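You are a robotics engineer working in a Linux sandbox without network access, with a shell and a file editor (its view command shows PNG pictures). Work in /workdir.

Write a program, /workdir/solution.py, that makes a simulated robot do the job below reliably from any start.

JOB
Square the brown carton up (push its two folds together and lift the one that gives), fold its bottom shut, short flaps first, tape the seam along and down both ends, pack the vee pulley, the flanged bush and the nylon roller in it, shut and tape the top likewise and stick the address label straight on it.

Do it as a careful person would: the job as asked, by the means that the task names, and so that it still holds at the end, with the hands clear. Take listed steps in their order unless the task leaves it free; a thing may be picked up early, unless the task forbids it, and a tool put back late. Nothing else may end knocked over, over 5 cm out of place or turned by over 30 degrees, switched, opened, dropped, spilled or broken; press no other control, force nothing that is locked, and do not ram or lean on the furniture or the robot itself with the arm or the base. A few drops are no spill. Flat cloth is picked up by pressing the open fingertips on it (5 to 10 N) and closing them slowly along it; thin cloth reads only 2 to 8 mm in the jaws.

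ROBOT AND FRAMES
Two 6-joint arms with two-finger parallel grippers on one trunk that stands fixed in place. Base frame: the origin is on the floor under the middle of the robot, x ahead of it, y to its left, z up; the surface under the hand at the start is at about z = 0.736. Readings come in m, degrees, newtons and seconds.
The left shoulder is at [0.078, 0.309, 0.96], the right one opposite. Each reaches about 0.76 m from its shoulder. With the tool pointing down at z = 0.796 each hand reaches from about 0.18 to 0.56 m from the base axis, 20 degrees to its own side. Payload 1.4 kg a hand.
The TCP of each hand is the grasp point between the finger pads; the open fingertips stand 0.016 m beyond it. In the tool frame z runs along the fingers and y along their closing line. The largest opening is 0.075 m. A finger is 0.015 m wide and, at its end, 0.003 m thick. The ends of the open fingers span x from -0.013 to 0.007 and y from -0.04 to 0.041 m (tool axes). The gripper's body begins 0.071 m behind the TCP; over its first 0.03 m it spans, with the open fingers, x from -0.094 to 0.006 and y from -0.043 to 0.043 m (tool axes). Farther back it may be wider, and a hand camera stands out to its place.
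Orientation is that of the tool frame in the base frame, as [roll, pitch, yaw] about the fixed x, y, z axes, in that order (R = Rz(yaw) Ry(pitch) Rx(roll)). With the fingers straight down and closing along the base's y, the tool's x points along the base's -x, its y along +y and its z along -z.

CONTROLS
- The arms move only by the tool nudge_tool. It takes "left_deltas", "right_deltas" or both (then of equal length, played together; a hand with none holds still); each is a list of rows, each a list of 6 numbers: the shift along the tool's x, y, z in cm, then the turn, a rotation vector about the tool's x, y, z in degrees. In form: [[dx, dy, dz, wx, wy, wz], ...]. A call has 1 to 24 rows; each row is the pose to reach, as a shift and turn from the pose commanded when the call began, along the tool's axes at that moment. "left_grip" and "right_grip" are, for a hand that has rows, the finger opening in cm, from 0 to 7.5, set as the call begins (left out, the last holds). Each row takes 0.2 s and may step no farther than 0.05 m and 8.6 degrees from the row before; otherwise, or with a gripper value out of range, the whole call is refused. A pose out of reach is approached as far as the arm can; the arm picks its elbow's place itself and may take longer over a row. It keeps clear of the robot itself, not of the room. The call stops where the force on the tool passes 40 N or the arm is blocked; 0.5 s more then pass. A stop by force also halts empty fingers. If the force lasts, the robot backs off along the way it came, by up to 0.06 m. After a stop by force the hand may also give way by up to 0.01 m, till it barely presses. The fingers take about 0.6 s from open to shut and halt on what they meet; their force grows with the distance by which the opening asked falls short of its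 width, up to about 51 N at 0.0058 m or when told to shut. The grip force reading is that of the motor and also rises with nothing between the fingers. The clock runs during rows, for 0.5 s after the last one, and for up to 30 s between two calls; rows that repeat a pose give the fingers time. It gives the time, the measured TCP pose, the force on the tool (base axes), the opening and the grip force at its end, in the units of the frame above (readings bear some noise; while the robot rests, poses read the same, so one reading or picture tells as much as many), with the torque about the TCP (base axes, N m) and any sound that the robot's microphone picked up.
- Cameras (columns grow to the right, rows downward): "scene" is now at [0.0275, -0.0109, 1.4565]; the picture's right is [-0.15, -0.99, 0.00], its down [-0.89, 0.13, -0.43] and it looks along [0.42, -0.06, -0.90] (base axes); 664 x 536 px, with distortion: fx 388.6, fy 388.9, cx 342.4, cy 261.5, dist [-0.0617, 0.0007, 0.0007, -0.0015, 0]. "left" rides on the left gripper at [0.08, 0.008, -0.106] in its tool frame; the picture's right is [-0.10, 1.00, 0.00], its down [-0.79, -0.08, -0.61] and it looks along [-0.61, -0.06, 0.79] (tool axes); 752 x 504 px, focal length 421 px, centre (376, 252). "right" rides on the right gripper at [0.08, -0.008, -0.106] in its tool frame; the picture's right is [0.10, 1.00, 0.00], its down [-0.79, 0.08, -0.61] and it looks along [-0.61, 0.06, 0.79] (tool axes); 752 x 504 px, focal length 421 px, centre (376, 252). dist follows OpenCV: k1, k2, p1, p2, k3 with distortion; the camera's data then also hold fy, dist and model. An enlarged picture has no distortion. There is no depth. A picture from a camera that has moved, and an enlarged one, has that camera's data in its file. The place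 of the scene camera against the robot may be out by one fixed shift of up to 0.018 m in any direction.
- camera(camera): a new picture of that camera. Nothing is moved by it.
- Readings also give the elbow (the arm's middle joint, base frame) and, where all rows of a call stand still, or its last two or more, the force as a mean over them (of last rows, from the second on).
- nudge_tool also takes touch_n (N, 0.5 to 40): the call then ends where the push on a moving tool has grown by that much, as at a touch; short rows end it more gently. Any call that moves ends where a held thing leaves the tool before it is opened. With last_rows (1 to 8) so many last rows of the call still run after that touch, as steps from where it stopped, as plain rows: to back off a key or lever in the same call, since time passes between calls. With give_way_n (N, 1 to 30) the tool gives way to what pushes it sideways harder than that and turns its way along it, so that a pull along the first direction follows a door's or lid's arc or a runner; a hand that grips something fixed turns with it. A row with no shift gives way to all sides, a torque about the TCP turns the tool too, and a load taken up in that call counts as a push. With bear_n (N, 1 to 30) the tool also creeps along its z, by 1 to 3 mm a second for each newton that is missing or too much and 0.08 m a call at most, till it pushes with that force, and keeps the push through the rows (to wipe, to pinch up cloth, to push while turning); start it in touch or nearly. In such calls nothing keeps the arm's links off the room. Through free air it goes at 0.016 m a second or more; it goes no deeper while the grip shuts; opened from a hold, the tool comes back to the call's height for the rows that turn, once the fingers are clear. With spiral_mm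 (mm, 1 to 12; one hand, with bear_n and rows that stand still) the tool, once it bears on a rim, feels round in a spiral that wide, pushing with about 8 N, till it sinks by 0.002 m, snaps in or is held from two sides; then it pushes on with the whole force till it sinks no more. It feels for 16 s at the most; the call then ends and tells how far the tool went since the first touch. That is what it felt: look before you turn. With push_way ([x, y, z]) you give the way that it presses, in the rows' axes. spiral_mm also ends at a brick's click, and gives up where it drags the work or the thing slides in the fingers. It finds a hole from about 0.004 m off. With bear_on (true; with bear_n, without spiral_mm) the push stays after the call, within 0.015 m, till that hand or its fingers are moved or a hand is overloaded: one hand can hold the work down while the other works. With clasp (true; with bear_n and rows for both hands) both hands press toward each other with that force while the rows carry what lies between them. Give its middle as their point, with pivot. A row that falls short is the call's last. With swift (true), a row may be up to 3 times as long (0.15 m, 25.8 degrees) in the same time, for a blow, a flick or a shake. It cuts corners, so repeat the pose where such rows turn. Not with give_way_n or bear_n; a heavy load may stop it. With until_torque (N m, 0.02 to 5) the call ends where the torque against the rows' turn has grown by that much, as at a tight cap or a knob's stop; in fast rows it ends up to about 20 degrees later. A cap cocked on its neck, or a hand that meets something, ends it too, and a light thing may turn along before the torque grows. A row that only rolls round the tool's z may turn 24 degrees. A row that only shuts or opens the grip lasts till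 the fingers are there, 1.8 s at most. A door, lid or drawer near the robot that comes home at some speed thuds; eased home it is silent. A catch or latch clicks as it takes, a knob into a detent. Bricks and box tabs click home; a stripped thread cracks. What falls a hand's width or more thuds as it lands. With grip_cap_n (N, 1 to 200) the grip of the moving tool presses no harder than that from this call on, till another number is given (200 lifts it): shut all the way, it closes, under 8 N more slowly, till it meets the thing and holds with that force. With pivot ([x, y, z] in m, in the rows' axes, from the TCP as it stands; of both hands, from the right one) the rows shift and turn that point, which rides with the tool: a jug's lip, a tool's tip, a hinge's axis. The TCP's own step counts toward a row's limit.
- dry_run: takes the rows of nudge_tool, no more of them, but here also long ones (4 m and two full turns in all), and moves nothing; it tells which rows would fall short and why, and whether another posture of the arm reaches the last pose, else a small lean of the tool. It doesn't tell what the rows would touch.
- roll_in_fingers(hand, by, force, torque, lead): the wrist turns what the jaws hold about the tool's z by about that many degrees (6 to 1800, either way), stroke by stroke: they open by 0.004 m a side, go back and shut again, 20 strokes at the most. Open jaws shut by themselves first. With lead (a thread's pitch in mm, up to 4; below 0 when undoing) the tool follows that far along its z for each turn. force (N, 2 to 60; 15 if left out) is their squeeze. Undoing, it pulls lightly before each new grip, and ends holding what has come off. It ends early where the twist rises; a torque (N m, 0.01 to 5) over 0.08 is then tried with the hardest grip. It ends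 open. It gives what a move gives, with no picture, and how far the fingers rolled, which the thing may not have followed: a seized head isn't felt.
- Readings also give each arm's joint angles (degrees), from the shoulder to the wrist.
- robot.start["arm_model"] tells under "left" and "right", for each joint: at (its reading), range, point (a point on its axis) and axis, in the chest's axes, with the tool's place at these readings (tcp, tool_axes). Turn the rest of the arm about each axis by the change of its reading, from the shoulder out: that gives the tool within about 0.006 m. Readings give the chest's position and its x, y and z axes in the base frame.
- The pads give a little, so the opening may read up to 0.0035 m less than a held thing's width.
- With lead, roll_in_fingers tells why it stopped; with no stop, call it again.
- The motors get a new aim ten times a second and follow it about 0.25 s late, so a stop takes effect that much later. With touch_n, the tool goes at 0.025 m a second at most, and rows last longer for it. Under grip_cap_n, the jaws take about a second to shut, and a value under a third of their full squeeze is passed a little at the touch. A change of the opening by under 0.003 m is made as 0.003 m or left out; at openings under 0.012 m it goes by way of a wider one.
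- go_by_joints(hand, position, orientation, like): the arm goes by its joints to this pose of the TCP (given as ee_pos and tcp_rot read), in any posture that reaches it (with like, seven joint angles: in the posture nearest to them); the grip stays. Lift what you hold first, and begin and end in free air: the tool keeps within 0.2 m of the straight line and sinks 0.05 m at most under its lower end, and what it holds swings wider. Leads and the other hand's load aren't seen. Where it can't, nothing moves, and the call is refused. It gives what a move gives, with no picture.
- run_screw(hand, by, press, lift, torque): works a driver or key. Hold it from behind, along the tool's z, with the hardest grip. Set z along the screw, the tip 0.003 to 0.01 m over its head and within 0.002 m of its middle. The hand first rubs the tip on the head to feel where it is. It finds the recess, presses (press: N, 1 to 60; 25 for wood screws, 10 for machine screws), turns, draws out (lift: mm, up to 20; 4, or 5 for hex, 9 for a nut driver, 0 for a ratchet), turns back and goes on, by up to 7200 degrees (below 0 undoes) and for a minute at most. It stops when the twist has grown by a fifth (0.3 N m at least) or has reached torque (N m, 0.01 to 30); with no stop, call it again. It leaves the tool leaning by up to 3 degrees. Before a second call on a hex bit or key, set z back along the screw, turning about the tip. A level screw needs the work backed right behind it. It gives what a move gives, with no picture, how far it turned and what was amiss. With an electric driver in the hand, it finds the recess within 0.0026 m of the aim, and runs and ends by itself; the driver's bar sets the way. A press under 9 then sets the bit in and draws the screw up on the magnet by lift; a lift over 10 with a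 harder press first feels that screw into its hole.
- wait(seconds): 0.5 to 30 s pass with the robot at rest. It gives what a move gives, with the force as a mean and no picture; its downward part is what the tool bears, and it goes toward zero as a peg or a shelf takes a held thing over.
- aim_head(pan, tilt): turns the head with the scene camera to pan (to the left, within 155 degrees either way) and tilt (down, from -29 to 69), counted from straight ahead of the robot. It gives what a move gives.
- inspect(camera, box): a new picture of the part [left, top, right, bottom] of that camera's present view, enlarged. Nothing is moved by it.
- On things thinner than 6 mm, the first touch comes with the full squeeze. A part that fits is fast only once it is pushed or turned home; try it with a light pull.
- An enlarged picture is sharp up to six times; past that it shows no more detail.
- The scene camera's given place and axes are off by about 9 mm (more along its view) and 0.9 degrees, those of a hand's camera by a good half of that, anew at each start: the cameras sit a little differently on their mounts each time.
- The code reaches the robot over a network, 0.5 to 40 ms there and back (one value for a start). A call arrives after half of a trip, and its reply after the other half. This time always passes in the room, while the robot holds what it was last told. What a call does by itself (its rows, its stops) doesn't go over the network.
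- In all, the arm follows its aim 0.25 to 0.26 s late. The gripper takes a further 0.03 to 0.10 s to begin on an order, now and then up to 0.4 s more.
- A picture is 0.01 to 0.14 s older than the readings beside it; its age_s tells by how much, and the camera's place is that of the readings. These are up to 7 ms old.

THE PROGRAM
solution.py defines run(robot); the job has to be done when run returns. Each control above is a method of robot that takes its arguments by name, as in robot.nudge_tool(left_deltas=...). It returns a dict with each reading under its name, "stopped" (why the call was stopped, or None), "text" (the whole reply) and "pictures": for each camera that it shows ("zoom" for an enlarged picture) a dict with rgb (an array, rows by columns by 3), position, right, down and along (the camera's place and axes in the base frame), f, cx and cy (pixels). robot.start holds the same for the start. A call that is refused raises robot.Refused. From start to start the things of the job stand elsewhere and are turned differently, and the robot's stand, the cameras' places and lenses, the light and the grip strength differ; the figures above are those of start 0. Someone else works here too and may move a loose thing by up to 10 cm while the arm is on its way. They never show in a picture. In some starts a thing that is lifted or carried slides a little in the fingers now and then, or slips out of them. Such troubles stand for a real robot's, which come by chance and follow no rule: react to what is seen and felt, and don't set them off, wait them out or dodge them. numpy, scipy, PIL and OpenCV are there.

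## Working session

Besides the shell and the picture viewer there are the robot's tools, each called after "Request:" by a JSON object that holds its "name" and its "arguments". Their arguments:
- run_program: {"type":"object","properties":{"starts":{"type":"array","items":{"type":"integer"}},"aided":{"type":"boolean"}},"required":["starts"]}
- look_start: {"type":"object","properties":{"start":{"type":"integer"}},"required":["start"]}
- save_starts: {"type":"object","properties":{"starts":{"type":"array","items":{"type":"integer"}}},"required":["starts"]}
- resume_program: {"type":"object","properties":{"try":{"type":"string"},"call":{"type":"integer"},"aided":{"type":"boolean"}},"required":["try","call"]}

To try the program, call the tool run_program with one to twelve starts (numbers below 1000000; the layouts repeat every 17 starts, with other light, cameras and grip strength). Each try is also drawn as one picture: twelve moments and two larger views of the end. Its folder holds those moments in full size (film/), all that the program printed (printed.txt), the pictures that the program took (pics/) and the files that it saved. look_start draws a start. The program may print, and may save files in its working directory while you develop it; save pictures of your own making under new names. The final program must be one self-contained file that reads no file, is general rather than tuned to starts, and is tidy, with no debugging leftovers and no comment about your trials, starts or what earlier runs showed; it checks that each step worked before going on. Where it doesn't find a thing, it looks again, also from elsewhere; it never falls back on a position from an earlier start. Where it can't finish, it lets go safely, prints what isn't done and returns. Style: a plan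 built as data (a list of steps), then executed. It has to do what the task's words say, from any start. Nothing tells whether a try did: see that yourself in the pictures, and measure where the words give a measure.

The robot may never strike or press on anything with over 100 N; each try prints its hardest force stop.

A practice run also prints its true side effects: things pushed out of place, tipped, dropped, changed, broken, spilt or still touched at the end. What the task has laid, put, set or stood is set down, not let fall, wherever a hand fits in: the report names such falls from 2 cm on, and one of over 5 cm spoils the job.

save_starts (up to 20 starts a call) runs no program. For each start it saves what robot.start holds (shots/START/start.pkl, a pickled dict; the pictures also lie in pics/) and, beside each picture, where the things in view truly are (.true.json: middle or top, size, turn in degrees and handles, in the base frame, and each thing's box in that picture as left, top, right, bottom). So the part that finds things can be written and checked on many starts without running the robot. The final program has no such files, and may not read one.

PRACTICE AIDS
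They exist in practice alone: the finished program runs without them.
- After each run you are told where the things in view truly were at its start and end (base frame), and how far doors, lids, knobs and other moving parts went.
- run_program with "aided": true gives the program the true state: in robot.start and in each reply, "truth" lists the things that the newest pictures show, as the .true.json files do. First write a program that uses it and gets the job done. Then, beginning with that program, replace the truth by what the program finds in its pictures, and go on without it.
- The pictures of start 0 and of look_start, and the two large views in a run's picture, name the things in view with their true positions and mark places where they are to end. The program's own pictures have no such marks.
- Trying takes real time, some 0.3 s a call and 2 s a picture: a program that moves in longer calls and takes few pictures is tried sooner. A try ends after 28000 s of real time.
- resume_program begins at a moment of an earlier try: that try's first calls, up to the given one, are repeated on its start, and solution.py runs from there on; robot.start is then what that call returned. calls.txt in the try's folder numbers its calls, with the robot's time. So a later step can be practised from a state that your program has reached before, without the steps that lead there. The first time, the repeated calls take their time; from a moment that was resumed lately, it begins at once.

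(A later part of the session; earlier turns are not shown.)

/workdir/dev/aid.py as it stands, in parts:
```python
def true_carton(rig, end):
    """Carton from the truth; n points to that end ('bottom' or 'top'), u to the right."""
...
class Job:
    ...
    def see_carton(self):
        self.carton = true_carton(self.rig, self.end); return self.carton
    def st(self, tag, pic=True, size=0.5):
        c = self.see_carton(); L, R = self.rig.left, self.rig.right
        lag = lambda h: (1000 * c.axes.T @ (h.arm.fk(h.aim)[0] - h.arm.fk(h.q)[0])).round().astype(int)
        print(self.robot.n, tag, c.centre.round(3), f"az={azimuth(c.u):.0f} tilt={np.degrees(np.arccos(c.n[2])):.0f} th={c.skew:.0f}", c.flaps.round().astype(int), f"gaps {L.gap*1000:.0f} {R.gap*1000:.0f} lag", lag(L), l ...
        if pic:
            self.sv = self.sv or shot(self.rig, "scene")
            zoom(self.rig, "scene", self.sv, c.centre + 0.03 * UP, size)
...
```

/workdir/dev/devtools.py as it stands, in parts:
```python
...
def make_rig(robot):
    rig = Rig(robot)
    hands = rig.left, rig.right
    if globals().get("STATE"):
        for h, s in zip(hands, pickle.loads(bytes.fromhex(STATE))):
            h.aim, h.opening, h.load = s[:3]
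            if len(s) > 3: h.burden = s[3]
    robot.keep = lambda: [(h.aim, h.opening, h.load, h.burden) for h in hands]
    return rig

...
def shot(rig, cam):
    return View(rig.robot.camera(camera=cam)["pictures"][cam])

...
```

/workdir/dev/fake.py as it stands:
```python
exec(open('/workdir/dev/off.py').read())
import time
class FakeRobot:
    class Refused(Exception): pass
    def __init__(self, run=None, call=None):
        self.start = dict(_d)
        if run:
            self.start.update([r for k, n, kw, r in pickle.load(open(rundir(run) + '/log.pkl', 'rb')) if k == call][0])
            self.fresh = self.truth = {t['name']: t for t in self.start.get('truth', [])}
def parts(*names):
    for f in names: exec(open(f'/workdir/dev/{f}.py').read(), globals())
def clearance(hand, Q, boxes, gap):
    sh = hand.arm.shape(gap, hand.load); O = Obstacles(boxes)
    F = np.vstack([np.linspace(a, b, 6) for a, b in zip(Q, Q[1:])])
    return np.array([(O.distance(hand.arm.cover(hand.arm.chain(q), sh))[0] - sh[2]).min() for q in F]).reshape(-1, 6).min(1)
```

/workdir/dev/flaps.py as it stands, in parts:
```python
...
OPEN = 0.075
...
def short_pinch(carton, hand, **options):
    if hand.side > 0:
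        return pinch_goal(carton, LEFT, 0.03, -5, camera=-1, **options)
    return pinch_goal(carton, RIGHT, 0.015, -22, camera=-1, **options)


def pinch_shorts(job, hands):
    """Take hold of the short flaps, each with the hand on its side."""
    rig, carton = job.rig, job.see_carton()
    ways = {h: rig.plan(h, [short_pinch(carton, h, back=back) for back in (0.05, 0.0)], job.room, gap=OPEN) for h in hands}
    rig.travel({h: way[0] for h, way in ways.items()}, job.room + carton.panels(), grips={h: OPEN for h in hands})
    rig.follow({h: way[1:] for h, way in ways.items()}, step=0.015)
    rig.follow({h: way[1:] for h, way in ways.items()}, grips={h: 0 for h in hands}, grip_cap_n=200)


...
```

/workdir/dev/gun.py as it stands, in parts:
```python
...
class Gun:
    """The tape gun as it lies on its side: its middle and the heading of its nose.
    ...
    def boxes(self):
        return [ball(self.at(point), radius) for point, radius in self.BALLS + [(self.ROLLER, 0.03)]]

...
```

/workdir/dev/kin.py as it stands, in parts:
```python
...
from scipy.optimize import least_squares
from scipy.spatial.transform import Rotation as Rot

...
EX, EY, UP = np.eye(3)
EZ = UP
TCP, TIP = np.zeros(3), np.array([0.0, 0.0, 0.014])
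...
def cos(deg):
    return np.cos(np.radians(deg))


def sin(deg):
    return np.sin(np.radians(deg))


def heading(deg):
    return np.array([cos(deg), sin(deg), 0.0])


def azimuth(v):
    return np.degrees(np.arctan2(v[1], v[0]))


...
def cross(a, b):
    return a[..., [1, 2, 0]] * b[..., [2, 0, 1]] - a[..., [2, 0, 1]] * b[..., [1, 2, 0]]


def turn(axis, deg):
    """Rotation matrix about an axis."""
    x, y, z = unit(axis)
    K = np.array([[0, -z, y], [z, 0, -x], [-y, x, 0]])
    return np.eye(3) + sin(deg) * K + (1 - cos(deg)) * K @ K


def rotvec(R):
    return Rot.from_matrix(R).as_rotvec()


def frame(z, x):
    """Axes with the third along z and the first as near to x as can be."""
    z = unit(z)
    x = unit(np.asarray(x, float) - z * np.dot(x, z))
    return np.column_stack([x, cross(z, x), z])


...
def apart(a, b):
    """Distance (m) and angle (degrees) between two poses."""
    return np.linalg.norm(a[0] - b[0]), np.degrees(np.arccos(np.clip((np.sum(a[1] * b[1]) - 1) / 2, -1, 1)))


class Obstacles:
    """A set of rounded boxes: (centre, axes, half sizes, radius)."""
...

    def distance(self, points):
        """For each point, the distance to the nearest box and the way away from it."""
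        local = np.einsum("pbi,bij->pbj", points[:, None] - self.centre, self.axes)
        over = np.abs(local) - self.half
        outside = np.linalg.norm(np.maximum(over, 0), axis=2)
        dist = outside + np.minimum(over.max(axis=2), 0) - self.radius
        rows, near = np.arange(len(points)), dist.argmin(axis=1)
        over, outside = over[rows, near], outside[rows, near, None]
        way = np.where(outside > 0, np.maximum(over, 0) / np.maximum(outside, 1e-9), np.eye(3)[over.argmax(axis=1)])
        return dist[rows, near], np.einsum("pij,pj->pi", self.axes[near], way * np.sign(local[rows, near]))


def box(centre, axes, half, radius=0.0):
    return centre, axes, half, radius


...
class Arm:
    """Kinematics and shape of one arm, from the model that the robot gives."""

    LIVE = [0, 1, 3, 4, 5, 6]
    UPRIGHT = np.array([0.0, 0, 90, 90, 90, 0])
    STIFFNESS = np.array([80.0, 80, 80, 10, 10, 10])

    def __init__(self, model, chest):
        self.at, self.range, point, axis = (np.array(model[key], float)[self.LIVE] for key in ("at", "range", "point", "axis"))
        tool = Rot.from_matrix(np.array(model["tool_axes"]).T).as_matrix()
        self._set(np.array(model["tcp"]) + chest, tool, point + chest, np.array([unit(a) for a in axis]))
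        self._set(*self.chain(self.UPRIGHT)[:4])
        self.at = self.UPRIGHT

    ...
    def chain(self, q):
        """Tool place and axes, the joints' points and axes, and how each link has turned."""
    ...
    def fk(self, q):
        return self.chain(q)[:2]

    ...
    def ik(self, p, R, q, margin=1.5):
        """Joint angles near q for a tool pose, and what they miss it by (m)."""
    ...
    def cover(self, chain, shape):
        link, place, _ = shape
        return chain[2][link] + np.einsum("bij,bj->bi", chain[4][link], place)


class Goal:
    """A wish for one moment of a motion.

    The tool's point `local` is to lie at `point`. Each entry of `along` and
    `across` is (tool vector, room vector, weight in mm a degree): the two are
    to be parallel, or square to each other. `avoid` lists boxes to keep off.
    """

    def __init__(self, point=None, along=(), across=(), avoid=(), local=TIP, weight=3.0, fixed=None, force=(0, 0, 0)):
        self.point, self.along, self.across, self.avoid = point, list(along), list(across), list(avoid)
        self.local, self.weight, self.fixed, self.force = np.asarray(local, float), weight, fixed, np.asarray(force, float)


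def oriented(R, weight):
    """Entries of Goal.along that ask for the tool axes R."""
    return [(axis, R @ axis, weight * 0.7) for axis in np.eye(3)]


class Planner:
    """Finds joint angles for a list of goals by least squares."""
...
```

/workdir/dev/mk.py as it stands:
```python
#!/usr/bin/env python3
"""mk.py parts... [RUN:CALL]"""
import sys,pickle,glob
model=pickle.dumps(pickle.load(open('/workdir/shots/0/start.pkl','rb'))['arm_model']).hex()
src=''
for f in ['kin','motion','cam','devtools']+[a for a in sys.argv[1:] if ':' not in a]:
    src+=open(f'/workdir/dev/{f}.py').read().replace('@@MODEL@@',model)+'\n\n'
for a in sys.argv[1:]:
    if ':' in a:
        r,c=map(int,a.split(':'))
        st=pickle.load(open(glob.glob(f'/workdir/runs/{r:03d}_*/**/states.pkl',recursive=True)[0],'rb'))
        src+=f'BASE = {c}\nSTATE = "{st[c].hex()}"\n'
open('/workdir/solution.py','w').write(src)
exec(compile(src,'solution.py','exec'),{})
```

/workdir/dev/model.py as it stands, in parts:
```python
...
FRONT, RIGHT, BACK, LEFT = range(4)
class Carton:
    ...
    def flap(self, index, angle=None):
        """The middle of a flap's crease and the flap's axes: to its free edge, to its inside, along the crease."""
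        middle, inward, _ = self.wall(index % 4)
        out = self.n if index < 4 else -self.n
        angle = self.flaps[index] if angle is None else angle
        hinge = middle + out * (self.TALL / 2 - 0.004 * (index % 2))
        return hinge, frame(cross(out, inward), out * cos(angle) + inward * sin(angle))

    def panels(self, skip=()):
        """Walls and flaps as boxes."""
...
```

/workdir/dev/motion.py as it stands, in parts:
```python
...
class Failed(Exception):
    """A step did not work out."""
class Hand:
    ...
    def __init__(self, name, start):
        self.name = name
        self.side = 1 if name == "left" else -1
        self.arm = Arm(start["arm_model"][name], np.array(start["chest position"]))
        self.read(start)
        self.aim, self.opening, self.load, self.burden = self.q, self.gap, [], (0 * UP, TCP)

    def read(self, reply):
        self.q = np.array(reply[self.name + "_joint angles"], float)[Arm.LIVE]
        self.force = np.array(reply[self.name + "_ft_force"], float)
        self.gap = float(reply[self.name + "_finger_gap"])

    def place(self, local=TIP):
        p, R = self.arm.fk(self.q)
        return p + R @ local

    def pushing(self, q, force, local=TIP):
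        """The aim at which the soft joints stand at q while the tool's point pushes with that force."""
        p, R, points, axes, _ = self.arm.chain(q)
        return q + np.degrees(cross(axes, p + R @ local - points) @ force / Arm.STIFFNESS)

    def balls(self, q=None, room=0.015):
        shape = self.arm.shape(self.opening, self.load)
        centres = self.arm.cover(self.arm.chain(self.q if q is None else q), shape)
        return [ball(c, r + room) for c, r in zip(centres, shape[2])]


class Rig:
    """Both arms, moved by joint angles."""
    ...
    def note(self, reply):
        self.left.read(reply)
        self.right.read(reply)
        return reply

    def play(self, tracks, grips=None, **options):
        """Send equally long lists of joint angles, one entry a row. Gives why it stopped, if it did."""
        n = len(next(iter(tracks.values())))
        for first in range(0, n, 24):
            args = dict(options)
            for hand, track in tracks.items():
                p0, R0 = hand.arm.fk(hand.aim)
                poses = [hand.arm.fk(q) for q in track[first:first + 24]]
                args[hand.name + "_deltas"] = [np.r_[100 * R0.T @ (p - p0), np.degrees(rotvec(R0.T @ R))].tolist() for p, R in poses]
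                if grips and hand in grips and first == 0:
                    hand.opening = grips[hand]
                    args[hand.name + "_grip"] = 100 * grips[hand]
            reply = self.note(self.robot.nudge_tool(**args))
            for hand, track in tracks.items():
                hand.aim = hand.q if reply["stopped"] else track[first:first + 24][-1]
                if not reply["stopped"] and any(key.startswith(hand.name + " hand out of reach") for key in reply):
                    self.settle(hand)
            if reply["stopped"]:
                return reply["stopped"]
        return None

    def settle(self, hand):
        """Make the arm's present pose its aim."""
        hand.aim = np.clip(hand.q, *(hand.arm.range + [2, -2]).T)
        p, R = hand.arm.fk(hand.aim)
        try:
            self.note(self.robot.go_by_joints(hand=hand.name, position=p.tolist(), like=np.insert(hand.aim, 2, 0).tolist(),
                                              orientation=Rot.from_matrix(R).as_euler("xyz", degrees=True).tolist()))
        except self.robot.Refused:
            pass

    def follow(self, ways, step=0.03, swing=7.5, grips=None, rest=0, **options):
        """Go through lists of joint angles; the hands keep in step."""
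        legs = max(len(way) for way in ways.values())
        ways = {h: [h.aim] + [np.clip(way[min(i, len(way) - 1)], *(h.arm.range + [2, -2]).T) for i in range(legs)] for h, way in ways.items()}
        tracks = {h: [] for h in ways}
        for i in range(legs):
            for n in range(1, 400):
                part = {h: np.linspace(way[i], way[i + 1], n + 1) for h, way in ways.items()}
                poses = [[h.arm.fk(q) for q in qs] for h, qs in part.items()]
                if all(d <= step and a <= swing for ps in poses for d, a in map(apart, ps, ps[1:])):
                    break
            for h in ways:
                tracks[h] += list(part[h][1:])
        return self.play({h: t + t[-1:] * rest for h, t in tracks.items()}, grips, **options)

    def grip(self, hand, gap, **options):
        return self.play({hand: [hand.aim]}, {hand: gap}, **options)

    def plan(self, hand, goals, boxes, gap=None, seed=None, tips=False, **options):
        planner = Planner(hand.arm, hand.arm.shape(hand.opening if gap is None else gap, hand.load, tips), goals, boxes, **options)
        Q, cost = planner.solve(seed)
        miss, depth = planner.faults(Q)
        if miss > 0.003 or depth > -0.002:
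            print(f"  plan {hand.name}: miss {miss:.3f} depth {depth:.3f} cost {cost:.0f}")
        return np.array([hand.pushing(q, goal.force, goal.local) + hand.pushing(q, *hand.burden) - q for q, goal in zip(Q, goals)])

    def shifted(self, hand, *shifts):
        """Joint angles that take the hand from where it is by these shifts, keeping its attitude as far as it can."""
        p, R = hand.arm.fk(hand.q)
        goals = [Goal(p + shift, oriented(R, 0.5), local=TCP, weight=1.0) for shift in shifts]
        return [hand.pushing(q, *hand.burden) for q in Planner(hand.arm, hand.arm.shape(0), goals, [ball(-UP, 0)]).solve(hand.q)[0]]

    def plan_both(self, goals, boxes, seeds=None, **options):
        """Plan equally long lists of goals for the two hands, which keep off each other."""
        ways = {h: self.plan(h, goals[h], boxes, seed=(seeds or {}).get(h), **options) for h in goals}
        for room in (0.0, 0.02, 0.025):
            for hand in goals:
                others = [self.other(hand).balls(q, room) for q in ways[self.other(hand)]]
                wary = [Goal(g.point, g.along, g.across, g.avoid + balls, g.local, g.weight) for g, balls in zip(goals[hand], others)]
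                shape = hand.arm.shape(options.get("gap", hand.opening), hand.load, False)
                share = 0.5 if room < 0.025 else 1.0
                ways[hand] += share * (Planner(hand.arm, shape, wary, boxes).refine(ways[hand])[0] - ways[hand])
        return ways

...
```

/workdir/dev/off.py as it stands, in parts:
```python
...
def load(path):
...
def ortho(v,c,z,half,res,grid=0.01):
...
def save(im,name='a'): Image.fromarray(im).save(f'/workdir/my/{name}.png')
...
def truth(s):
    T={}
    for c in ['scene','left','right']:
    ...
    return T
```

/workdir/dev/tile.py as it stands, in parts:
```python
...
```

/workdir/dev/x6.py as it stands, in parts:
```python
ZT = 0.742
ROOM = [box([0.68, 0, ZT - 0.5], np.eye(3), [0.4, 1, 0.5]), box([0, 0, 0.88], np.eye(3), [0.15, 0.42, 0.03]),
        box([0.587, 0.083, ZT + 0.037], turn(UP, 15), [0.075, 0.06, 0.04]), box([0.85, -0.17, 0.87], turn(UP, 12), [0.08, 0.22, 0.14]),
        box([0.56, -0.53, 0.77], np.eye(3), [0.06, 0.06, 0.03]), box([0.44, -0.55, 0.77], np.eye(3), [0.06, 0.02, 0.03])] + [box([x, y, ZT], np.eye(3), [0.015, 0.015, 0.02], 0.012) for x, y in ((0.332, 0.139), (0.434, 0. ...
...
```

```bash
cd /workdir && python3 - <<'E'
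s=open('dev/kin.py').read()
s=s.replace('''class Goal:
''','''class Router:
    """Finds a way through free air between two postures, on a road map of random postures."""

    MARGIN = 0.03

    def __init__(self, arm, shape, boxes, start, end):
        self.arm, self.shape, self.obstacles = arm, shape, Obstacles(boxes)
        self.start, self.end = start, end
        self.anchors = arm.sweep([start, end], shape)
        self.slack = self.obstacles.gaps(self.anchors) - shape[2][:, None] - 0.002

    def free(self, Q):
        """Which postures keep the margin; near the two ends, less of it is asked."""
        centres = self.arm.sweep(Q, self.shape)
        need = self.MARGIN
        for anchor, slack in zip(self.anchors, self.slack):
            need = np.minimum(need, slack + 0.2 * np.linalg.norm(centres - anchor, axis=2, keepdims=True))
        return (self.obstacles.gaps(centres) - self.shape[2][:, None] >= need).all(axis=(1, 2))

    def postures(self, random, count):
        lo, hi = (self.arm.range + Planner.JOINT_ROOM[:, None] * [1, -1]).T
        near = []
        for q in (self.start, self.end):
            p, R = self.arm.fk(q)
            near += [self.arm.ik(p + far * way, R, q, 6)[0] for far in (0.05, 0.12) for way in (UP, -R[:, 2])]
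        line = self.start + random.random((count, 1)) * (self.end - self.start)
        line += random.random((count, 1)) ** 2 * (Arm.UPRIGHT - line) * [0, 1, 0.7, 0.3, 0.5, 0]
        Q = np.vstack([near, np.clip(line + random.normal(size=(count, 6)) * 25 * random.random((count, 1)), lo, hi)])
        return np.vstack([self.start, self.end, Q[self.free(Q)]])

    def joined(self, a, b):
        return self.free(np.linspace(a, b, 3 + int(np.linalg.norm((a - b) * Arm.LEVERS) / 2.5))[1:-1]).all()

    def solve(self):
        if self.joined(self.start, self.end):
            return [self.end]
        Q = self.postures(np.random.default_rng(0), 120)
        cost, checked = np.linalg.norm((Q[:, None] - Q) * Arm.LEVERS, axis=2) + 3, set()
        for _ in range(400):
            before, path = dijkstra(cost, indices=1, return_predecessors=True)[1], [0]
            if before[0] < 0:
                break
            while path[-1] != 1:
                path.append(before[path[-1]])
            for a, b in zip(path, path[1:]):
                if (a, b) not in checked and not self.joined(Q[a], Q[b]):
                    cost[a, b] = cost[b, a] = np.inf
                    break
                checked.add((a, b))
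            else:
                return list(Q[path[1:]])
        return None


class Goal:
''')
s=s.replace('''np.einsum("bij,bj->bi", chain[4][link], place)
''','''np.einsum("bij,bj->bi", chain[4][link], place)

    def sweep(self, Q, shape):
        return np.array([self.cover(self.chain(q), shape) for q in Q])
''')
s=s.replace('''    STIFFNESS = np''','''    LEVERS = np.array([1.0, 1, 0.9, 0.5, 0.5, 0.3])
    FRICTION = np.array([0.2, 0.6, 0.4, 0.5, 0.45, 0.4])
    STIFFNESS = np''')
s=s.replace('''    def distance(self, points):
        """For each point, the distance to the nearest box and the way away from it."""
        local = np.einsum("pbi,bij->pbj", points[:, None] - self.centre, self.axes)
        over = np.abs(local) - self.half
        outside = np.linalg.norm(np.maximum(over, 0), axis=2)
        dist = outside + np.minimum(over.max(axis=2), 0) - self.radius
        rows, near = np.arange(len(points)), dist.argmin(axis=1)
        over, outside = over[rows, near], outside[rows, near, None]
        way = np.where(outside > 0, np.maximum(over, 0) / np.maximum(outside, 1e-9), np.eye(3)[over.argmax(axis=1)])
        return dist[rows, near], np.einsum("pij,pj->pi", self.axes[near], way * np.sign(local[rows, near]))
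''','''    def gaps(self, points):
        """The distance from each point to each box."""
        x, y, z = (np.abs(points @ axis - np.sum(self.centre.T * axis, axis=0)) - half for axis, half in zip(self.axes.T, self.half.T))
        outside = np.sqrt(np.maximum(x, 0) ** 2 + np.maximum(y, 0) ** 2 + np.maximum(z, 0) ** 2)
        return outside + np.minimum(np.maximum(np.maximum(x, y), z), 0) - self.radius

    def distance(self, points):
        """For each point, the distance to the nearest box and the way away from it."""
        gaps = self.gaps(points)
        near = gaps.argmin(axis=1)
        local = np.einsum("pi,pij->pj", points - self.centre[near], self.axes[near])
        over = np.abs(local) - self.half[near]
        outside = np.linalg.norm(np.maximum(over, 0), axis=1, keepdims=True)
        way = np.where(outside > 0, np.maximum(over, 0) / np.maximum(outside, 1e-9), np.eye(3)[over.argmax(axis=1)])
        return gaps.min(axis=1), np.einsum("pij,pj->pi", self.axes[near], way * np.sign(local))
''')
s=s.replace("from scipy.spatial.transform","from scipy.sparse.csgraph import dijkstra\nfrom scipy.spatial.transform")
open('dev/kin.py','w').write(s)

s=open('dev/motion.py').read()
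s=s[:s.index("    def plan_both(")]+'''    def routes(self, targets, boxes, gaps):
        """Ways for the hands to go one after the other, in the order given."""
        at, ways = {h: h.q for h in (self.left, self.right)}, {}
        for hand, q in targets.items():
            other = self.other(hand)
            shape = hand.arm.shape(gaps.get(hand, hand.opening), hand.load)
            ways[hand] = Router(hand.arm, shape, boxes + other.balls(at[other], 0.01), hand.q, q).solve()
            if ways[hand] is None:
                return None
            at[hand] = q
        return ways

    def travel(self, targets, boxes, grips=None):
        """Take the hands through free air to the given joint angles; fingers shut on setting off and open on arriving."""
        closing = {h: gap for h, gap in (grips or {}).items() if gap < h.opening}
        opening = {h: gap for h, gap in (grips or {}).items() if gap > h.opening}
        ways = self.routes(targets, boxes, closing)
        if ways is None and len(targets) > 1:
            ways = self.routes(dict(reversed(targets.items())), boxes, closing)
        if ways is None:
            raise Failed("no free way for the arm")
        turns = [ways]
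        if len(ways) > 1 and min(self.between(*qs) for qs in zip(*map(self.tracks(ways, 0.03, 8).get, (self.left, self.right)))) < 0.04:
            turns = [{hand: way} for hand, way in ways.items()]
        for moving in turns:
            if self.follow(moving, step=0.04, swing=7.0, grips=closing):
                raise Failed("the arm was stopped on its way")
        if opening:
            self.play({h: [h.aim] for h in opening}, opening)

    def between(self, left, right):
        """The room between the two arms at these postures."""
        centres, radii = (np.array(part) for part in list(zip(*self.right.balls(right, 0)))[::3])
        return (Obstacles(self.left.balls(left, 0)).gaps(centres).min(axis=1) - radii).min()
'''
a=s.index("    def play("); b=s.index("    def settle(")
s=s[:a]+'''    def play(self, tracks, grips=None, **options):
        """Send equally long lists of joint angles, one entry a row. Gives why it stopped, if it did."""
        for first in range(0, len(next(iter(tracks.values()))), 24):
            args = dict(options)
            for hand, track in tracks.items():
                args[hand.name + "_deltas"] = hand.rows(track[first:first + 24])
                if grips and hand in grips and first == 0:
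                    hand.opening = grips[hand]
                    args[hand.name + "_grip"] = 100 * grips[hand]
            reply = self.note(self.robot.nudge_tool(**args))
            short = [h for h in tracks if any(key.startswith(h.name + " hand out of reach") for key in reply)]
            for hand in tracks:
                if reply["stopped"]:
                    hand.aim, hand.lead = hand.q, np.zeros(6)
                elif hand in short:
                    self.settle(hand)
            if reply["stopped"] or short:
                return reply["stopped"] or "out of reach"
        return None

'''+s[b:]
s=s.replace('''        hand.aim = np.clip(hand.q, *(hand.arm.range + [2, -2]).T)
''','''        hand.aim, hand.lead = hand.within(hand.q), np.zeros(6)
''')
a=s.index("    def follow("); b=s.index("    def grip(")
s=s[:a]+'''    def tracks(self, ways, step, swing):
        """Cut lists of joint angles into rows of at most so many metres and degrees; the hands keep in step."""
        legs = max(len(way) for way in ways.values())
        ways = {h: [h.aim] + [h.within(way[min(i, len(way) - 1)]) for i in range(legs)] for h, way in ways.items()}
        tracks = {h: [] for h in ways}
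        for i in range(legs):
            n, excess = 1, 1.0
            while True:
                n = int(np.ceil(n * excess))
                part = {h: np.linspace(way[i], way[i + 1], n + 1) for h, way in ways.items()}
                poses = [[h.arm.fk(q) for q in qs] for h, qs in part.items()]
                excess = max(max(d / step, a / swing) for ps in poses for d, a in map(apart, ps, ps[1:]))
                if excess <= 1:
                    break
            for h in ways:
                tracks[h] += list(part[h][1:])
        return tracks

    def follow(self, ways, step=0.03, swing=7.0, grips=None, rest=0, **options):
        """Go through lists of joint angles, then stand still for `rest` rows."""
        return self.play({h: track + track[-1:] * rest for h, track in self.tracks(ways, step, swing).items()}, grips, **options)

'''+s[b:]
s=s.replace('''        self.aim, self.opening, self.load, self.burden = self.q, self.gap, [], (0 * UP, TCP)
''','''        self.aim, self.lead, self.opening = self.q, np.zeros(6), self.gap
        self.load, self.burden = [], (0 * UP, TCP)
''')
s=s.replace('''    def place(self, local=TIP):''','''    def within(self, q):
        return np.clip(q, *(self.arm.range + [2.5, -2.5]).T)

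    def rows(self, track):
        """Rows for nudge_tool that take the aim along the track; each joint is led on by what its friction holds it back."""
        start = last = self.arm.fk(self.aim + self.lead)
        rows = []
        for q in track:
            wanted = np.clip(self.lead + q - self.aim, -Arm.FRICTION, Arm.FRICTION)
            for share in (1, 0.5, 0.25, 0):
                lead = self.lead + share * (wanted - self.lead)
                pose = self.arm.fk(q + lead)
                if np.all(np.array(apart(last, pose)) < [0.049, 8.4]):
                    break
            self.aim, self.lead, last = q, lead, pose
            rows.append(np.r_[100 * start[1].T @ (pose[0] - start[0]), np.degrees(rotvec(start[1].T @ pose[1]))].tolist())
        return rows

    def place(self, local=TIP):''')
open('dev/motion.py','w').write(s)
s=open('dev/devtools.py').read()
s=s.replace("if len(s) > 3: h.burden = s[3]","if len(s) > 3: h.burden = s[3]\n            if len(s) > 4: h.lead = s[4]").replace("h.load, h.burden) for","h.load, h.burden, h.lead) for")
open('dev/devtools.py','w').write(s)
s=open('dev/aid.py').read()
s=s.replace("np.arccos(c.n[2])","np.arccos(np.clip(c.n[2], -1, 1))")
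open('dev/aid.py','w').write(s)
s=open('dev/flaps.py').read()
s=s.replace("for back in (0.05, 0.0)]","for back in (0.06, 0.0)]")
open('dev/flaps.py','w').write(s)
E
cat > /tmp/c2.py <<'E'
exec(open('/workdir/dev/fake.py').read()); parts('model','x6','aid','flaps','gun')
rig=Rig(FakeRobot(42,163)); c=true_carton(rig,'top')
T={h:rig.plan(h,[short_pinch(c,h,back=b) for b in (0.06,0)],ROOM,gap=OPEN)[0] for h in (rig.left,rig.right)}
t=time.time(); W=rig.routes(T,ROOM+c.panels(),{}); print(time.time()-t)
for h in W: print(np.round(W[h]),clearance(h,[h.q]+W[h],c.panels(),0).round(3))
L=rig.left
print(rig.plan(L, [short_pinch(c, L, angle=a, force=-2 * UP) for a in (0, -20, -40, -60, -80)], ROOM, seed=T[L]).round())
E
python3 /tmp/c2.py
```

```text
0.22867155075073242
[[ 35.  44.  42.  75.  85. -30.]
 [ 50.  40.  55.  81.  85. -65.]] [0.03 0.03]
[[ -4.  17. 126.  19.  58.  30.]
 [  6.  16.  84.  60.  75. -36.]
 [ 13.  40.  57.  70.  72. -50.]] [0.028 0.033 0.026]
[[ 51.  41.  68.  69.  85. -64.]
 [ 56.  22. 102.  38.  95. -61.]
 [ 63.  12. 128.   6. 108. -60.]
 [ 69.  17. 147. -36. 122. -65.]
 [ 67.  17. 150. -37. 115. -62.]]
```

```bash
cd /workdir && cat > dev/e29.py <<'E'
def main(robot):
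    job = Job(robot, "top"); rig = job.rig; L, R = rig.left, rig.right
    job.room = ROOM[:4] + ROOM[6:] + Gun([0.585, -0.49, ZT], 45).boxes()
    pinch_shorts(job, (L, R)); job.st("pinched", False)
    c = job.see_carton()
    way = rig.plan(L, [short_pinch(c, L, angle=a, force=-2 * UP) for a in (0, -20, -40, -65)], job.room, seed=L.q); print(way.round())
    rig.follow({L: way[:3], R: [R.pushing(R.aim, -4 * UP)]}, step=0.012, swing=5); job.st("40", False)
    rig.follow({L: way[3:]}, step=0.012, swing=5); job.st("65")
    rig.note(robot.wait(seconds=5))
    rig.follow({L: way[2:3]}, step=0.012, swing=5); job.st("40", False)
    rig.grip(L, 0.04); job.st("free")
E
python3 dev/mk.py model x6 aid flaps gun turnover e29 42:163
```

```text
(no output)
```

Request:
{"name": "resume_program", "arguments": {"try": "042_start6", "call": 163, "aided": true}}

```text
start 6: the program ran to its end; ended at 418 s after 12 calls; force stops 0; side effects: pk carton left top is still touched; picture: runs/043_start6/film.png
truly, at the start (base frame, m): brown carton middle [0.444, -0.187, 0.744], turned -96.0 degrees; vee pulley middle [0.332, 0.139, 0.756], turned -128.0 degrees; brown carton inside top [0.403, -0.182, 0.82], turned -96.0 degrees; flanged bush middle [0.434, 0.184, 0.757], turned 146.0 degrees; nylon roller middle [0.451, 0.069, 0.758], turned -34.0 degrees; address label middle [0.555, 0.074, 0.817], turned -75.0 degrees; top nut middle [0.378, 0.557, 0.749], turned 94.0 degrees; brown carton left bottom flap middle [0.366, -0.148, 0.75], turned to 0.0 degrees (shut 90.0, open 0.0); brown carton front bottom flap middle [0.359, -0.178, 0.744], turned to 0.0 degrees (shut 90.0, open 0.0); die spring middle [0.485, 0.524, 0.767], turned -86.0 degrees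; brown carton left wall middle [0.448, -0.157, 0.75], turned to 2.0 degrees (shut 90.0, open 0.0); brown carton back bottom flap middle [0.343, -0.327, 0.753], turned to 0.0 degrees (shut 90.0, open 0.0); brown carton back wall middle [0.429, -0.336, 0.753], turned to 178.0 degrees (shut 90.0, open 0.0); strip guide middle [0.343, 0.71, 0.747], turned -80.0 degrees; backing plate middle [0.468, 0.643, 0.752], turned -89.0 degrees; brown carton left top flap middle [0.53, -0.165, 0.75], turned to 0.0 degrees (shut 90.0, open 0.0)
truly, at the end (base frame, m): brown carton middle [0.398, -0.163, 0.793], turned 152.0 degrees; brown carton inside top [0.433, -0.095, 0.75], turned 152.0 degrees; flanged bush middle [0.434, 0.184, 0.757], turned 146.0 degrees; nylon roller middle [0.452, 0.07, 0.758], turned -34.0 degrees; address label middle [0.555, 0.075, 0.817], turned -75.0 degrees; brown carton left top flap middle [0.528, -0.144, 0.874], turned to -3.2 degrees (shut 90.0, open 0.0); brown carton right top flap middle [0.318, -0.036, 0.87], turned to -32.8 degrees (shut 90.0, open 0.0); brown carton right wall middle [0.336, -0.044, 0.793], turned to 87.4 degrees (shut 90.0, open 0.0); brown carton left wall middle [0.525, -0.143, 0.792], turned to 87.4 degrees (shut 90.0, open 0.0); brown carton front top flap middle [0.399, -0.163, 0.879], turned to 0.6 degrees (shut 90.0, open 0.0); brown carton left bottom flap middle [0.492, -0.127, 0.757], turned to 103.2 degrees (shut 90.0, open 0.0); brown carton right bottom flap middle [0.369, -0.06, 0.757], turned to 103.3 degrees (shut 90.0, open 0.0); brown carton back top flap middle [0.464, -0.024, 0.879], turned to 0.5 degrees (shut 90.0, open 0.0); brown carton back wall middle [0.463, -0.024, 0.792], turned to 92.6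 degrees (shut 90.0, open 0.0); brown carton front bottom flap middle [0.415, -0.129, 0.745], turned to 90.5 degrees (shut 90.0, open 0.0); brown carton back bottom flap middle [0.445, -0.058, 0.745], turned to 90.6 degrees (shut 90.0, open 0.0)
truly, parts that move: brown carton left bottom flap turns from 90 (shut) to 0 (open) degrees: 0 at the start, 0 to 103.4 on the way, 103.2 at the end; brown carton front bottom flap turns from 90 (shut) to 0 (open) degrees: 0 at the start, 0 to 90.6 on the way, 90.5 at the end; brown carton left wall turns from 90 (shut) to 0 (open) degrees: 2 at the start, 2 to 87.4 on the way, 87.4 at the end; brown carton back bottom flap turns from 90 (shut) to 0 (open) degrees: 0 at the start, 0 to 90.6 on the way, 90.6 at the end; brown carton back wall turns from 90 (shut) to 0 (open) degrees: 178 at the start, 92.6 to 178 on the way, 92.6 at the end; brown carton left top flap turns from 90 (shut) to 0 (open) degrees: 0 at the start, -3.7 to 0 on the way, -3.2 at the end; brown carton front top flap turns from 90 (shut) to 0 (open) degrees: -1.5 at the start, -1.5 to 0.6 on the way, 0.6 at the end; brown carton back top flap turns from 90 (shut) to 0 (open) degrees: 0.5 at the start, 0.5 to 0.5 on the way, 0.5 at the end
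167 pinched [ 0.435 -0.097  0.792] az=-27 tilt=0 th=93 [ 1 -3  0  0  0  0  0  0] gaps 3 3 lag [ 0 -1  2] [-2 -2  5]
[[ 51.  42.  68.  69.  85. -63.]
 [ 57.  22. 102.  38.  96. -59.]
 [ 63.  13. 128.   6. 109. -59.]
 [ 69.  18. 147. -35. 121. -63.]]
168 40 [ 0.431 -0.095  0.792] az=-27 tilt=0 th=93 [  1  -3   0 -40   0   0   0   0] gaps 3 3 lag [-9  0 -5] [-4 -7 -9]
169 65 [ 0.43  -0.093  0.792] az=-28 tilt=0 th=93 [  1  -4   0 -60   0   0   0   0] gaps 3 3 lag [-11  -1 -10] [-3 -7 -9]
173 40 [ 0.43  -0.095  0.792] az=-27 tilt=0 th=93 [  1  -3   0 -41  90 103   0 103] gaps 3 3 lag [-8  1 -5] [-5 -7 -9]
174 free [ 0.43  -0.094  0.793] az=-28 tilt=0 th=93 [  1  -3   0 -33  90 103   0 103] gaps 40 3 lag [-4 -1 -1] [-4 -7 -9]
```

```bash
cd /workdir && python3 dev/tile.py last 3 0.6
```

```text
/workdir/runs/043_start6 3 (1194, 321)
```

View /workdir/my/a.png

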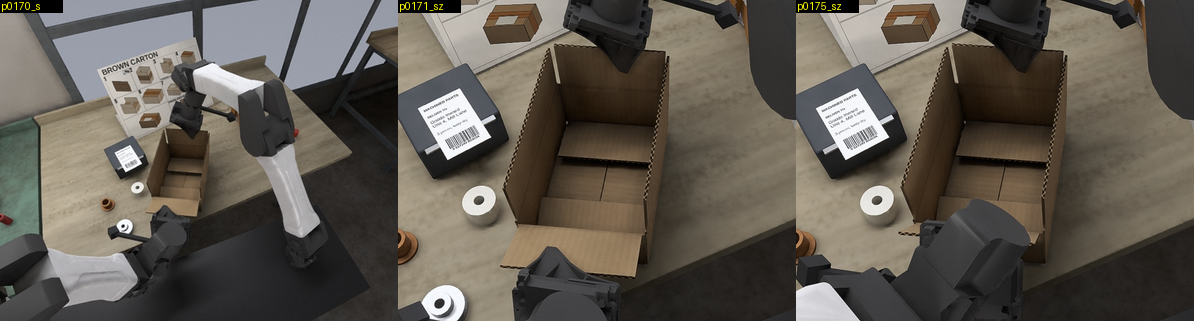

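```bash
cd /workdir; cat > /tmp/l.py <<'E'
exec(open('/workdir/dev/off.py').read())
ims=[]
for s in range(17):
    T=truth(s); v=load(f'/workdir/shots/{s}/pics/000_scene.png')
    z=T['brown carton']['centre'][2]-0.002
    im=np.ascontiguousarray(ortho(v,(0.55,-0.15),z,0.55,0.0035,0)[20:-40,:])
    px=lambda p:(int((0.55-(p[1]+0.15))/0.0035),int((0.55-(p[0]-0.55))/0.0035)-20)
    for c in ((0.43,-0.087),):
        u=heading(-30);w=cross(UP,u)
        cv2.polylines(im,[np.array([px(np.r_[c,0]+a*0.105*u+b*0.075*w) for a,b in((1,1),(1,-1),(-1,-1),(-1,1))])],True,(255,0,0),1)
    cv2.circle(im,px((0.06,0.3)),int(0.535/0.0035),(0,0,255),1);cv2.circle(im,px((0.06,-0.3)),int(0.535/0.0035),(0,0,255),1)
    cv2.putText(im,str(s),(3,18),0,0.7,(255,255,0),2)
    ims.append(im)
ims+= [ims[0]*0]*3
save(np.vstack([np.hstack(ims[i:i+5]) for i in range(0,20,5)]))
E
python3 /tmp/l.py
```

```text
Traceback (most recent call last):
  File "/tmp/l.py", line 5, in <module>
    z=T['brown carton']['centre'][2]-0.002
      ~^^^^^^^^^^^^^^^^
KeyError: 'brown carton'
```

View /workdir/my/a.png

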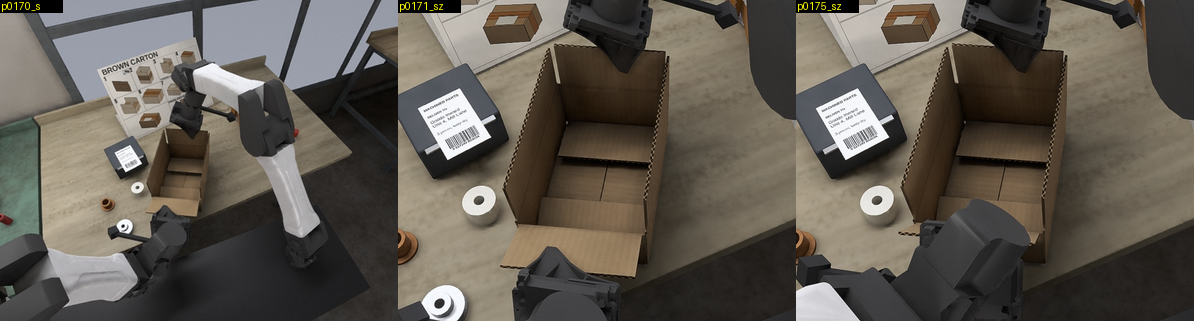

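```bash
cd /workdir && sed -i "s|z=T\['brown carton'\]\['centre'\]\[2\]-0.002|z=0.742; print(s,[n for n in T if 'flap' not in n and 'wall' not in n])|" /tmp/l.py && python3 /tmp/l.py
```

```text
0 ['brown carton', 'vee pulley', 'brown carton inside', 'flanged bush', 'nylon roller', 'address label', 'top nut', 'die spring']
1 ['brown carton', 'vee pulley', 'brown carton inside', 'flanged bush', 'nylon roller', 'address label', 'label feeder']
2 ['vee pulley', 'brown carton inside', 'flanged bush', 'nylon roller', 'address label', 'top nut', 'red tape gun', 'die spring']
3 ['brown carton', 'vee pulley', 'brown carton inside', 'flanged bush', 'nylon roller', 'address label', 'label feeder', 'die spring']
4 ['brown carton', 'vee pulley', 'brown carton inside', 'flanged bush', 'nylon roller', 'address label', 'top nut', 'die spring', 'strip guide', 'backing plate', 'headed punch']
5 ['vee pulley', 'brown carton inside', 'flanged bush', 'nylon roller', 'address label', 'top nut', 'die spring', 'backing plate', 'strip guide']
6 ['brown carton', 'vee pulley', 'brown carton inside', 'flanged bush', 'nylon roller', 'address label', 'top nut', 'die spring', 'strip guide', 'backing plate']
7 ['vee pulley', 'brown carton inside', 'flanged bush', 'nylon roller', 'address label', 'top nut', 'die spring', 'strip guide', 'backing plate', 'headed punch']
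8 ['brown carton', 'vee pulley', 'brown carton inside', 'flanged bush', 'nylon roller', 'address label', 'top nut', 'die spring']
9 ['brown carton', 'vee pulley', 'brown carton inside', 'flanged bush', 'nylon roller', 'address label', 'top nut', 'strip guide', 'die spring']
10 ['brown carton', 'vee pulley', 'brown carton inside', 'flanged bush', 'nylon roller', 'address label', 'top nut', 'die spring']
11 ['brown carton', 'vee pulley', 'brown carton inside', 'flanged bush', 'nylon roller', 'address label', 'top nut', 'die spring']
12 ['brown carton', 'vee pulley', 'brown carton inside', 'flanged bush', 'nylon roller', 'address label', 'top nut', 'strip guide', 'die spring']
13 ['brown carton', 'vee pulley', 'brown carton inside', 'flanged bush', 'nylon roller', 'address label', 'label feeder', 'red tape gun']
14 ['brown carton', 'vee pulley', 'brown carton inside', 'flanged bush', 'nylon roller', 'address label', 'label feeder', 'die spring']
15 ['brown carton', 'vee pulley', 'brown carton inside', 'flanged bush', 'nylon roller', 'address label', 'top nut', 'die spring', 'strip guide', 'backing plate']
16 ['vee pulley', 'brown carton inside', 'flanged bush', 'nylon roller', 'address label', 'label feeder', 'die spring', 'top nut']
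```

View /workdir/my/a.png

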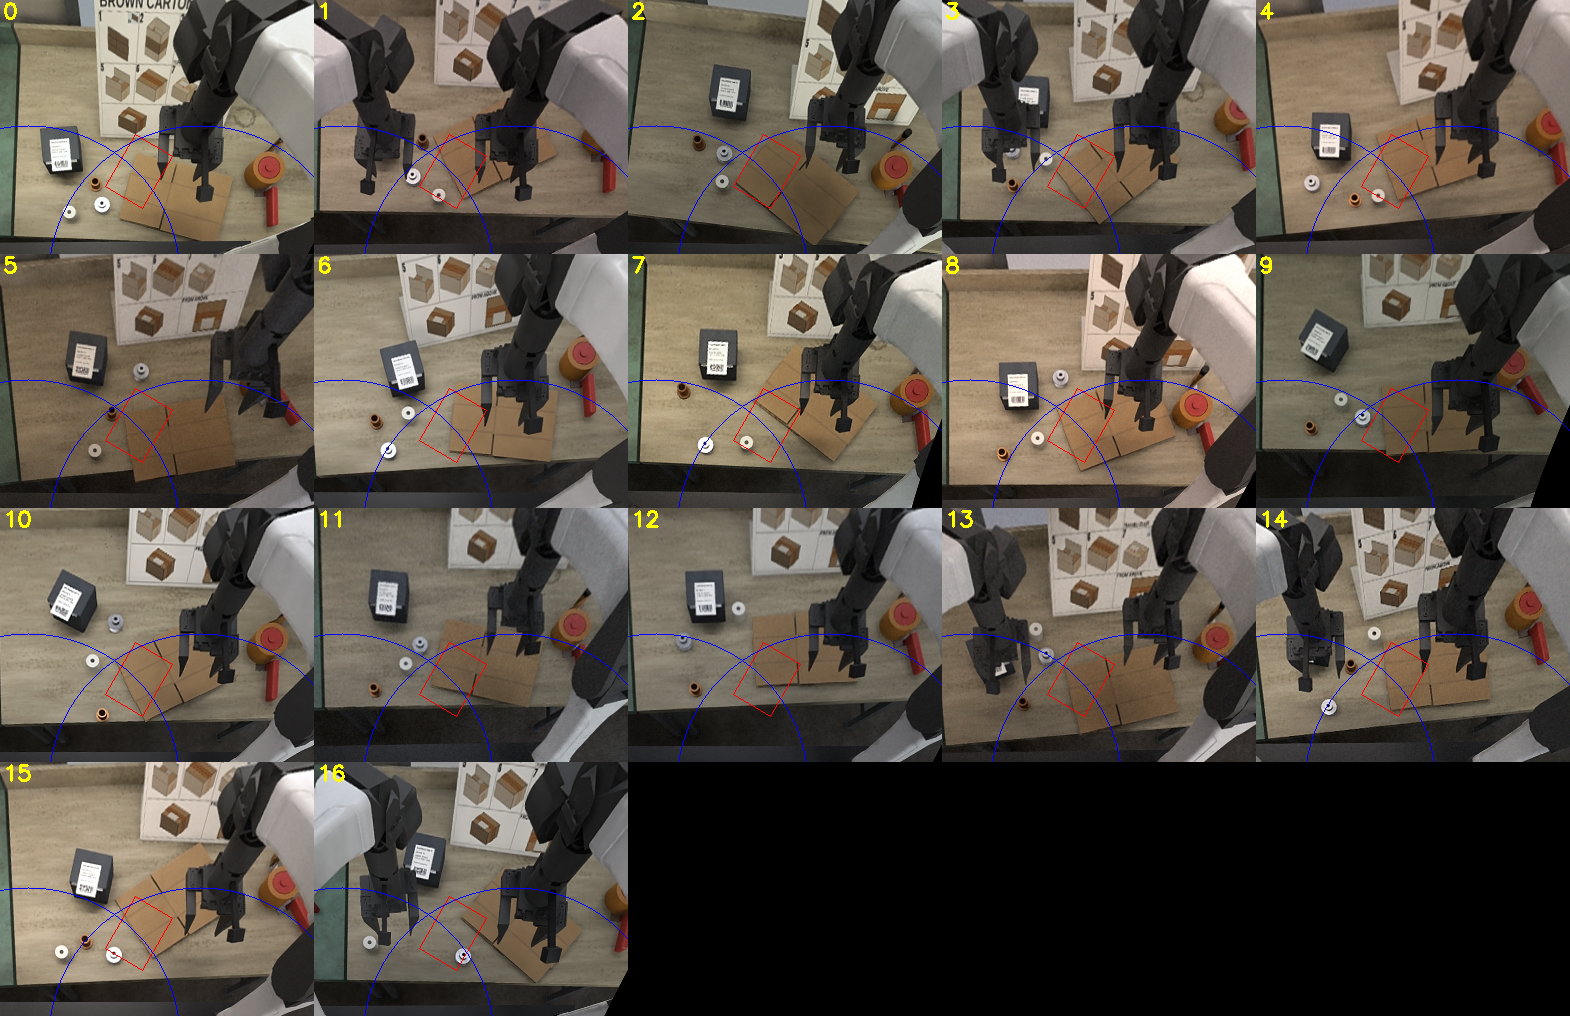

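```bash
cd /workdir && cat > dev/pack.py <<'E'
# ---------------------------------------------------------------- the parts


class Part:
    """One of the things to pack: its shape as a stack of (radius, top) and the height at which it is gripped."""

    PADS = np.array([-0.003, 0, 0.006])

    def __init__(self, name, stack, hold):
        self.name, self.stack, self.hold, self.foot = name, stack, hold, None
        self.radius, self.height = max(r for r, _ in stack), stack[-1][1]
        self.width = 2 * next(r for r, top in stack if top > hold)

    def boxes(self):
        return [box(self.foot + self.height / 2 * UP, np.eye(3), [0.4 * self.radius, 0.4 * self.radius, 0.002], 0.6 * self.radius)]

    def goal(self, foot, facing, lean, weight=0.5, **options):
        """The hand round the part, facing that azimuth and leaning back by that many degrees."""
        tool = turn(UP, facing) @ frame([sin(lean), 0, -cos(lean)], -EX)
        return Goal(foot + self.hold * UP, oriented(tool, weight), [(EY, UP, 2.0)], local=self.PADS, **options)


def push_goal(carton, hand, angle, push=0.0, off=0.0, inward=1):
    """One finger of the open hand against the short flap on its side, to push it in (1) or out (-1)."""
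    side, along, lean = (LEFT, 0.04, -5) if hand.side > 0 else (RIGHT, 0.02, -22)
    hinge, upright = carton.flap(side, 0)
    axes = carton.flap(side, angle)[1]
    tool = upright @ frame([-cos(lean), 0, sin(lean)], EZ)
    finger = [-0.003, 0.04 * inward * np.sign(tool[:, 1] @ upright[:, 1]), 0.015]
    below_edge = carton.flap(side, inward * max(inward * angle, 20))[1][:, 0] * 0.018
    point = hinge + axes @ [carton.FLAP, -0.002 * inward, along] - below_edge - off * inward * upright[:, 1]
    return Goal(point, oriented(tool, 0.6), local=finger, force=push * (inward * axes[:, 1] - 0.25 * UP))


def spread_flap(job):
    """Bend the near short flap outward, which makes room for the hand."""
    rig, left, right, carton = job.rig, job.rig.left, job.rig.right, job.see_carton()
    start = carton.flaps[LEFT]
    goals = [push_goal(carton, left, start, off=0.02, inward=-1) for _ in range(2)]
    goals[0].point = goals[0].point + 0.05 * UP
    goals += [push_goal(carton, left, angle, 4, inward=-1) for angle in np.linspace(start, -100, 6)]
    way = rig.plan(left, goals, job.room, gap=OPEN)
    print(way[[0, -1]].round())
    rig.travel({left: way[0]}, job.room + carton.panels(), grips={left: OPEN})
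    rig.follow({left: way[1:], right: [right.pushing(right.aim, -0.7 * goal.force * [1, 1, 0] - 2 * UP) for goal in goals[1:]]}, step=0.012)
    job.st("spread")
    rig.note(job.robot.wait(seconds=8))
    rig.grip(right, 0.04)
    rig.follow({h: rig.shifted(h, 0.03 * UP, 0.09 * UP) for h in (left, right)}, step=0.015)
    job.st("free", False)


def pack(job, part, along, lean):
    rig, hand, carton = job.rig, job.rig.left, job.see_carton()
    room = job.room + [b for other in job.parts if other is not part for b in other.boxes()]
    facing = azimuth(part.foot - hand.arm.point[0])
    way = rig.plan(hand, [part.goal(part.foot + h * UP, facing, lean) for h in (0.07, 0)], room + carton.panels(), gap=OPEN); print(way.round())
    rig.travel({hand: way[0]}, room + part.boxes() + carton.panels(), grips={hand: OPEN})
    shot(rig, "left")
    rig.follow({hand: way[1:]}, step=0.015)
    rig.grip(hand, 0, grip_cap_n=40); print("gap", hand.gap)
    hand.load = [(*Part.PADS, part.radius)]
    rig.follow({hand: way[:1]}, step=0.02)
    floor = carton.centre - (carton.TALL / 2 - 0.006) * UP
    stages = [(along - 0.025, 0.2), (along - 0.02, 0.14), (along - 0.008, 0.08), (along, 0.04), (along, 0)]
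    way = rig.plan(hand, [part.goal(floor + a * carton.u + h * UP, azimuth(carton.u), lean) for a, h in stages], job.room, gap=part.width); print(way.round())
    rig.travel({hand: way[0]}, room + carton.panels())
    shot(rig, "left")
    rig.follow({hand: way[1:]}, step=0.015); job.st("in", size=0.4); print(job.robot.fresh.get(part.name), hand.gap)
    rig.grip(hand, min(OPEN, hand.gap + 0.012)); hand.load = []
    rig.follow({hand: way[-2::-1]}, step=0.02); job.st("out", False)
    t = job.robot.fresh.get(part.name); print(t and ((np.array(t["centre"]) - floor) @ carton.axes, t["tilt"]))
    part.foot = floor + along * carton.u
E
cat > dev/e30.py <<'E'
def main(robot):
    job = Job(robot, "top"); rig = job.rig; L, R = rig.left, rig.right
    job.room = ROOM[:4] + Gun([0.585, -0.49, ZT], 45).boxes()
    job.parts = [Part("vee pulley", [(0.027, 0.018), (0.013, 0.028)], 0.014), Part("flanged bush", [(0.023, 0.005), (0.016, 0.03)], 0.021), Part("nylon roller", [(0.022, 0.032)], 0.021)]
    for p, xy in zip(job.parts, ((0.332, 0.139), (0.434, 0.184), (0.452, 0.07))): p.foot = np.r_[xy, ZT]
    rig.follow({L: rig.shifted(L, -0.06 * L.arm.fk(L.q)[1][:, 2])})
    spread_flap(job)
    rig.travel({R: np.array([-20, -10, 100, 60, 90, 0])}, job.room + job.carton.panels())
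    for part, along, lean in zip(job.parts, (0.068, 0.012, -0.044), (45, 12, 0)):
        pack(job, part, along, lean)
    shot(rig, "left")
E
python3 dev/mk.py model x6 aid flaps gun pack e30 43:174
```

```text
(no output)
```

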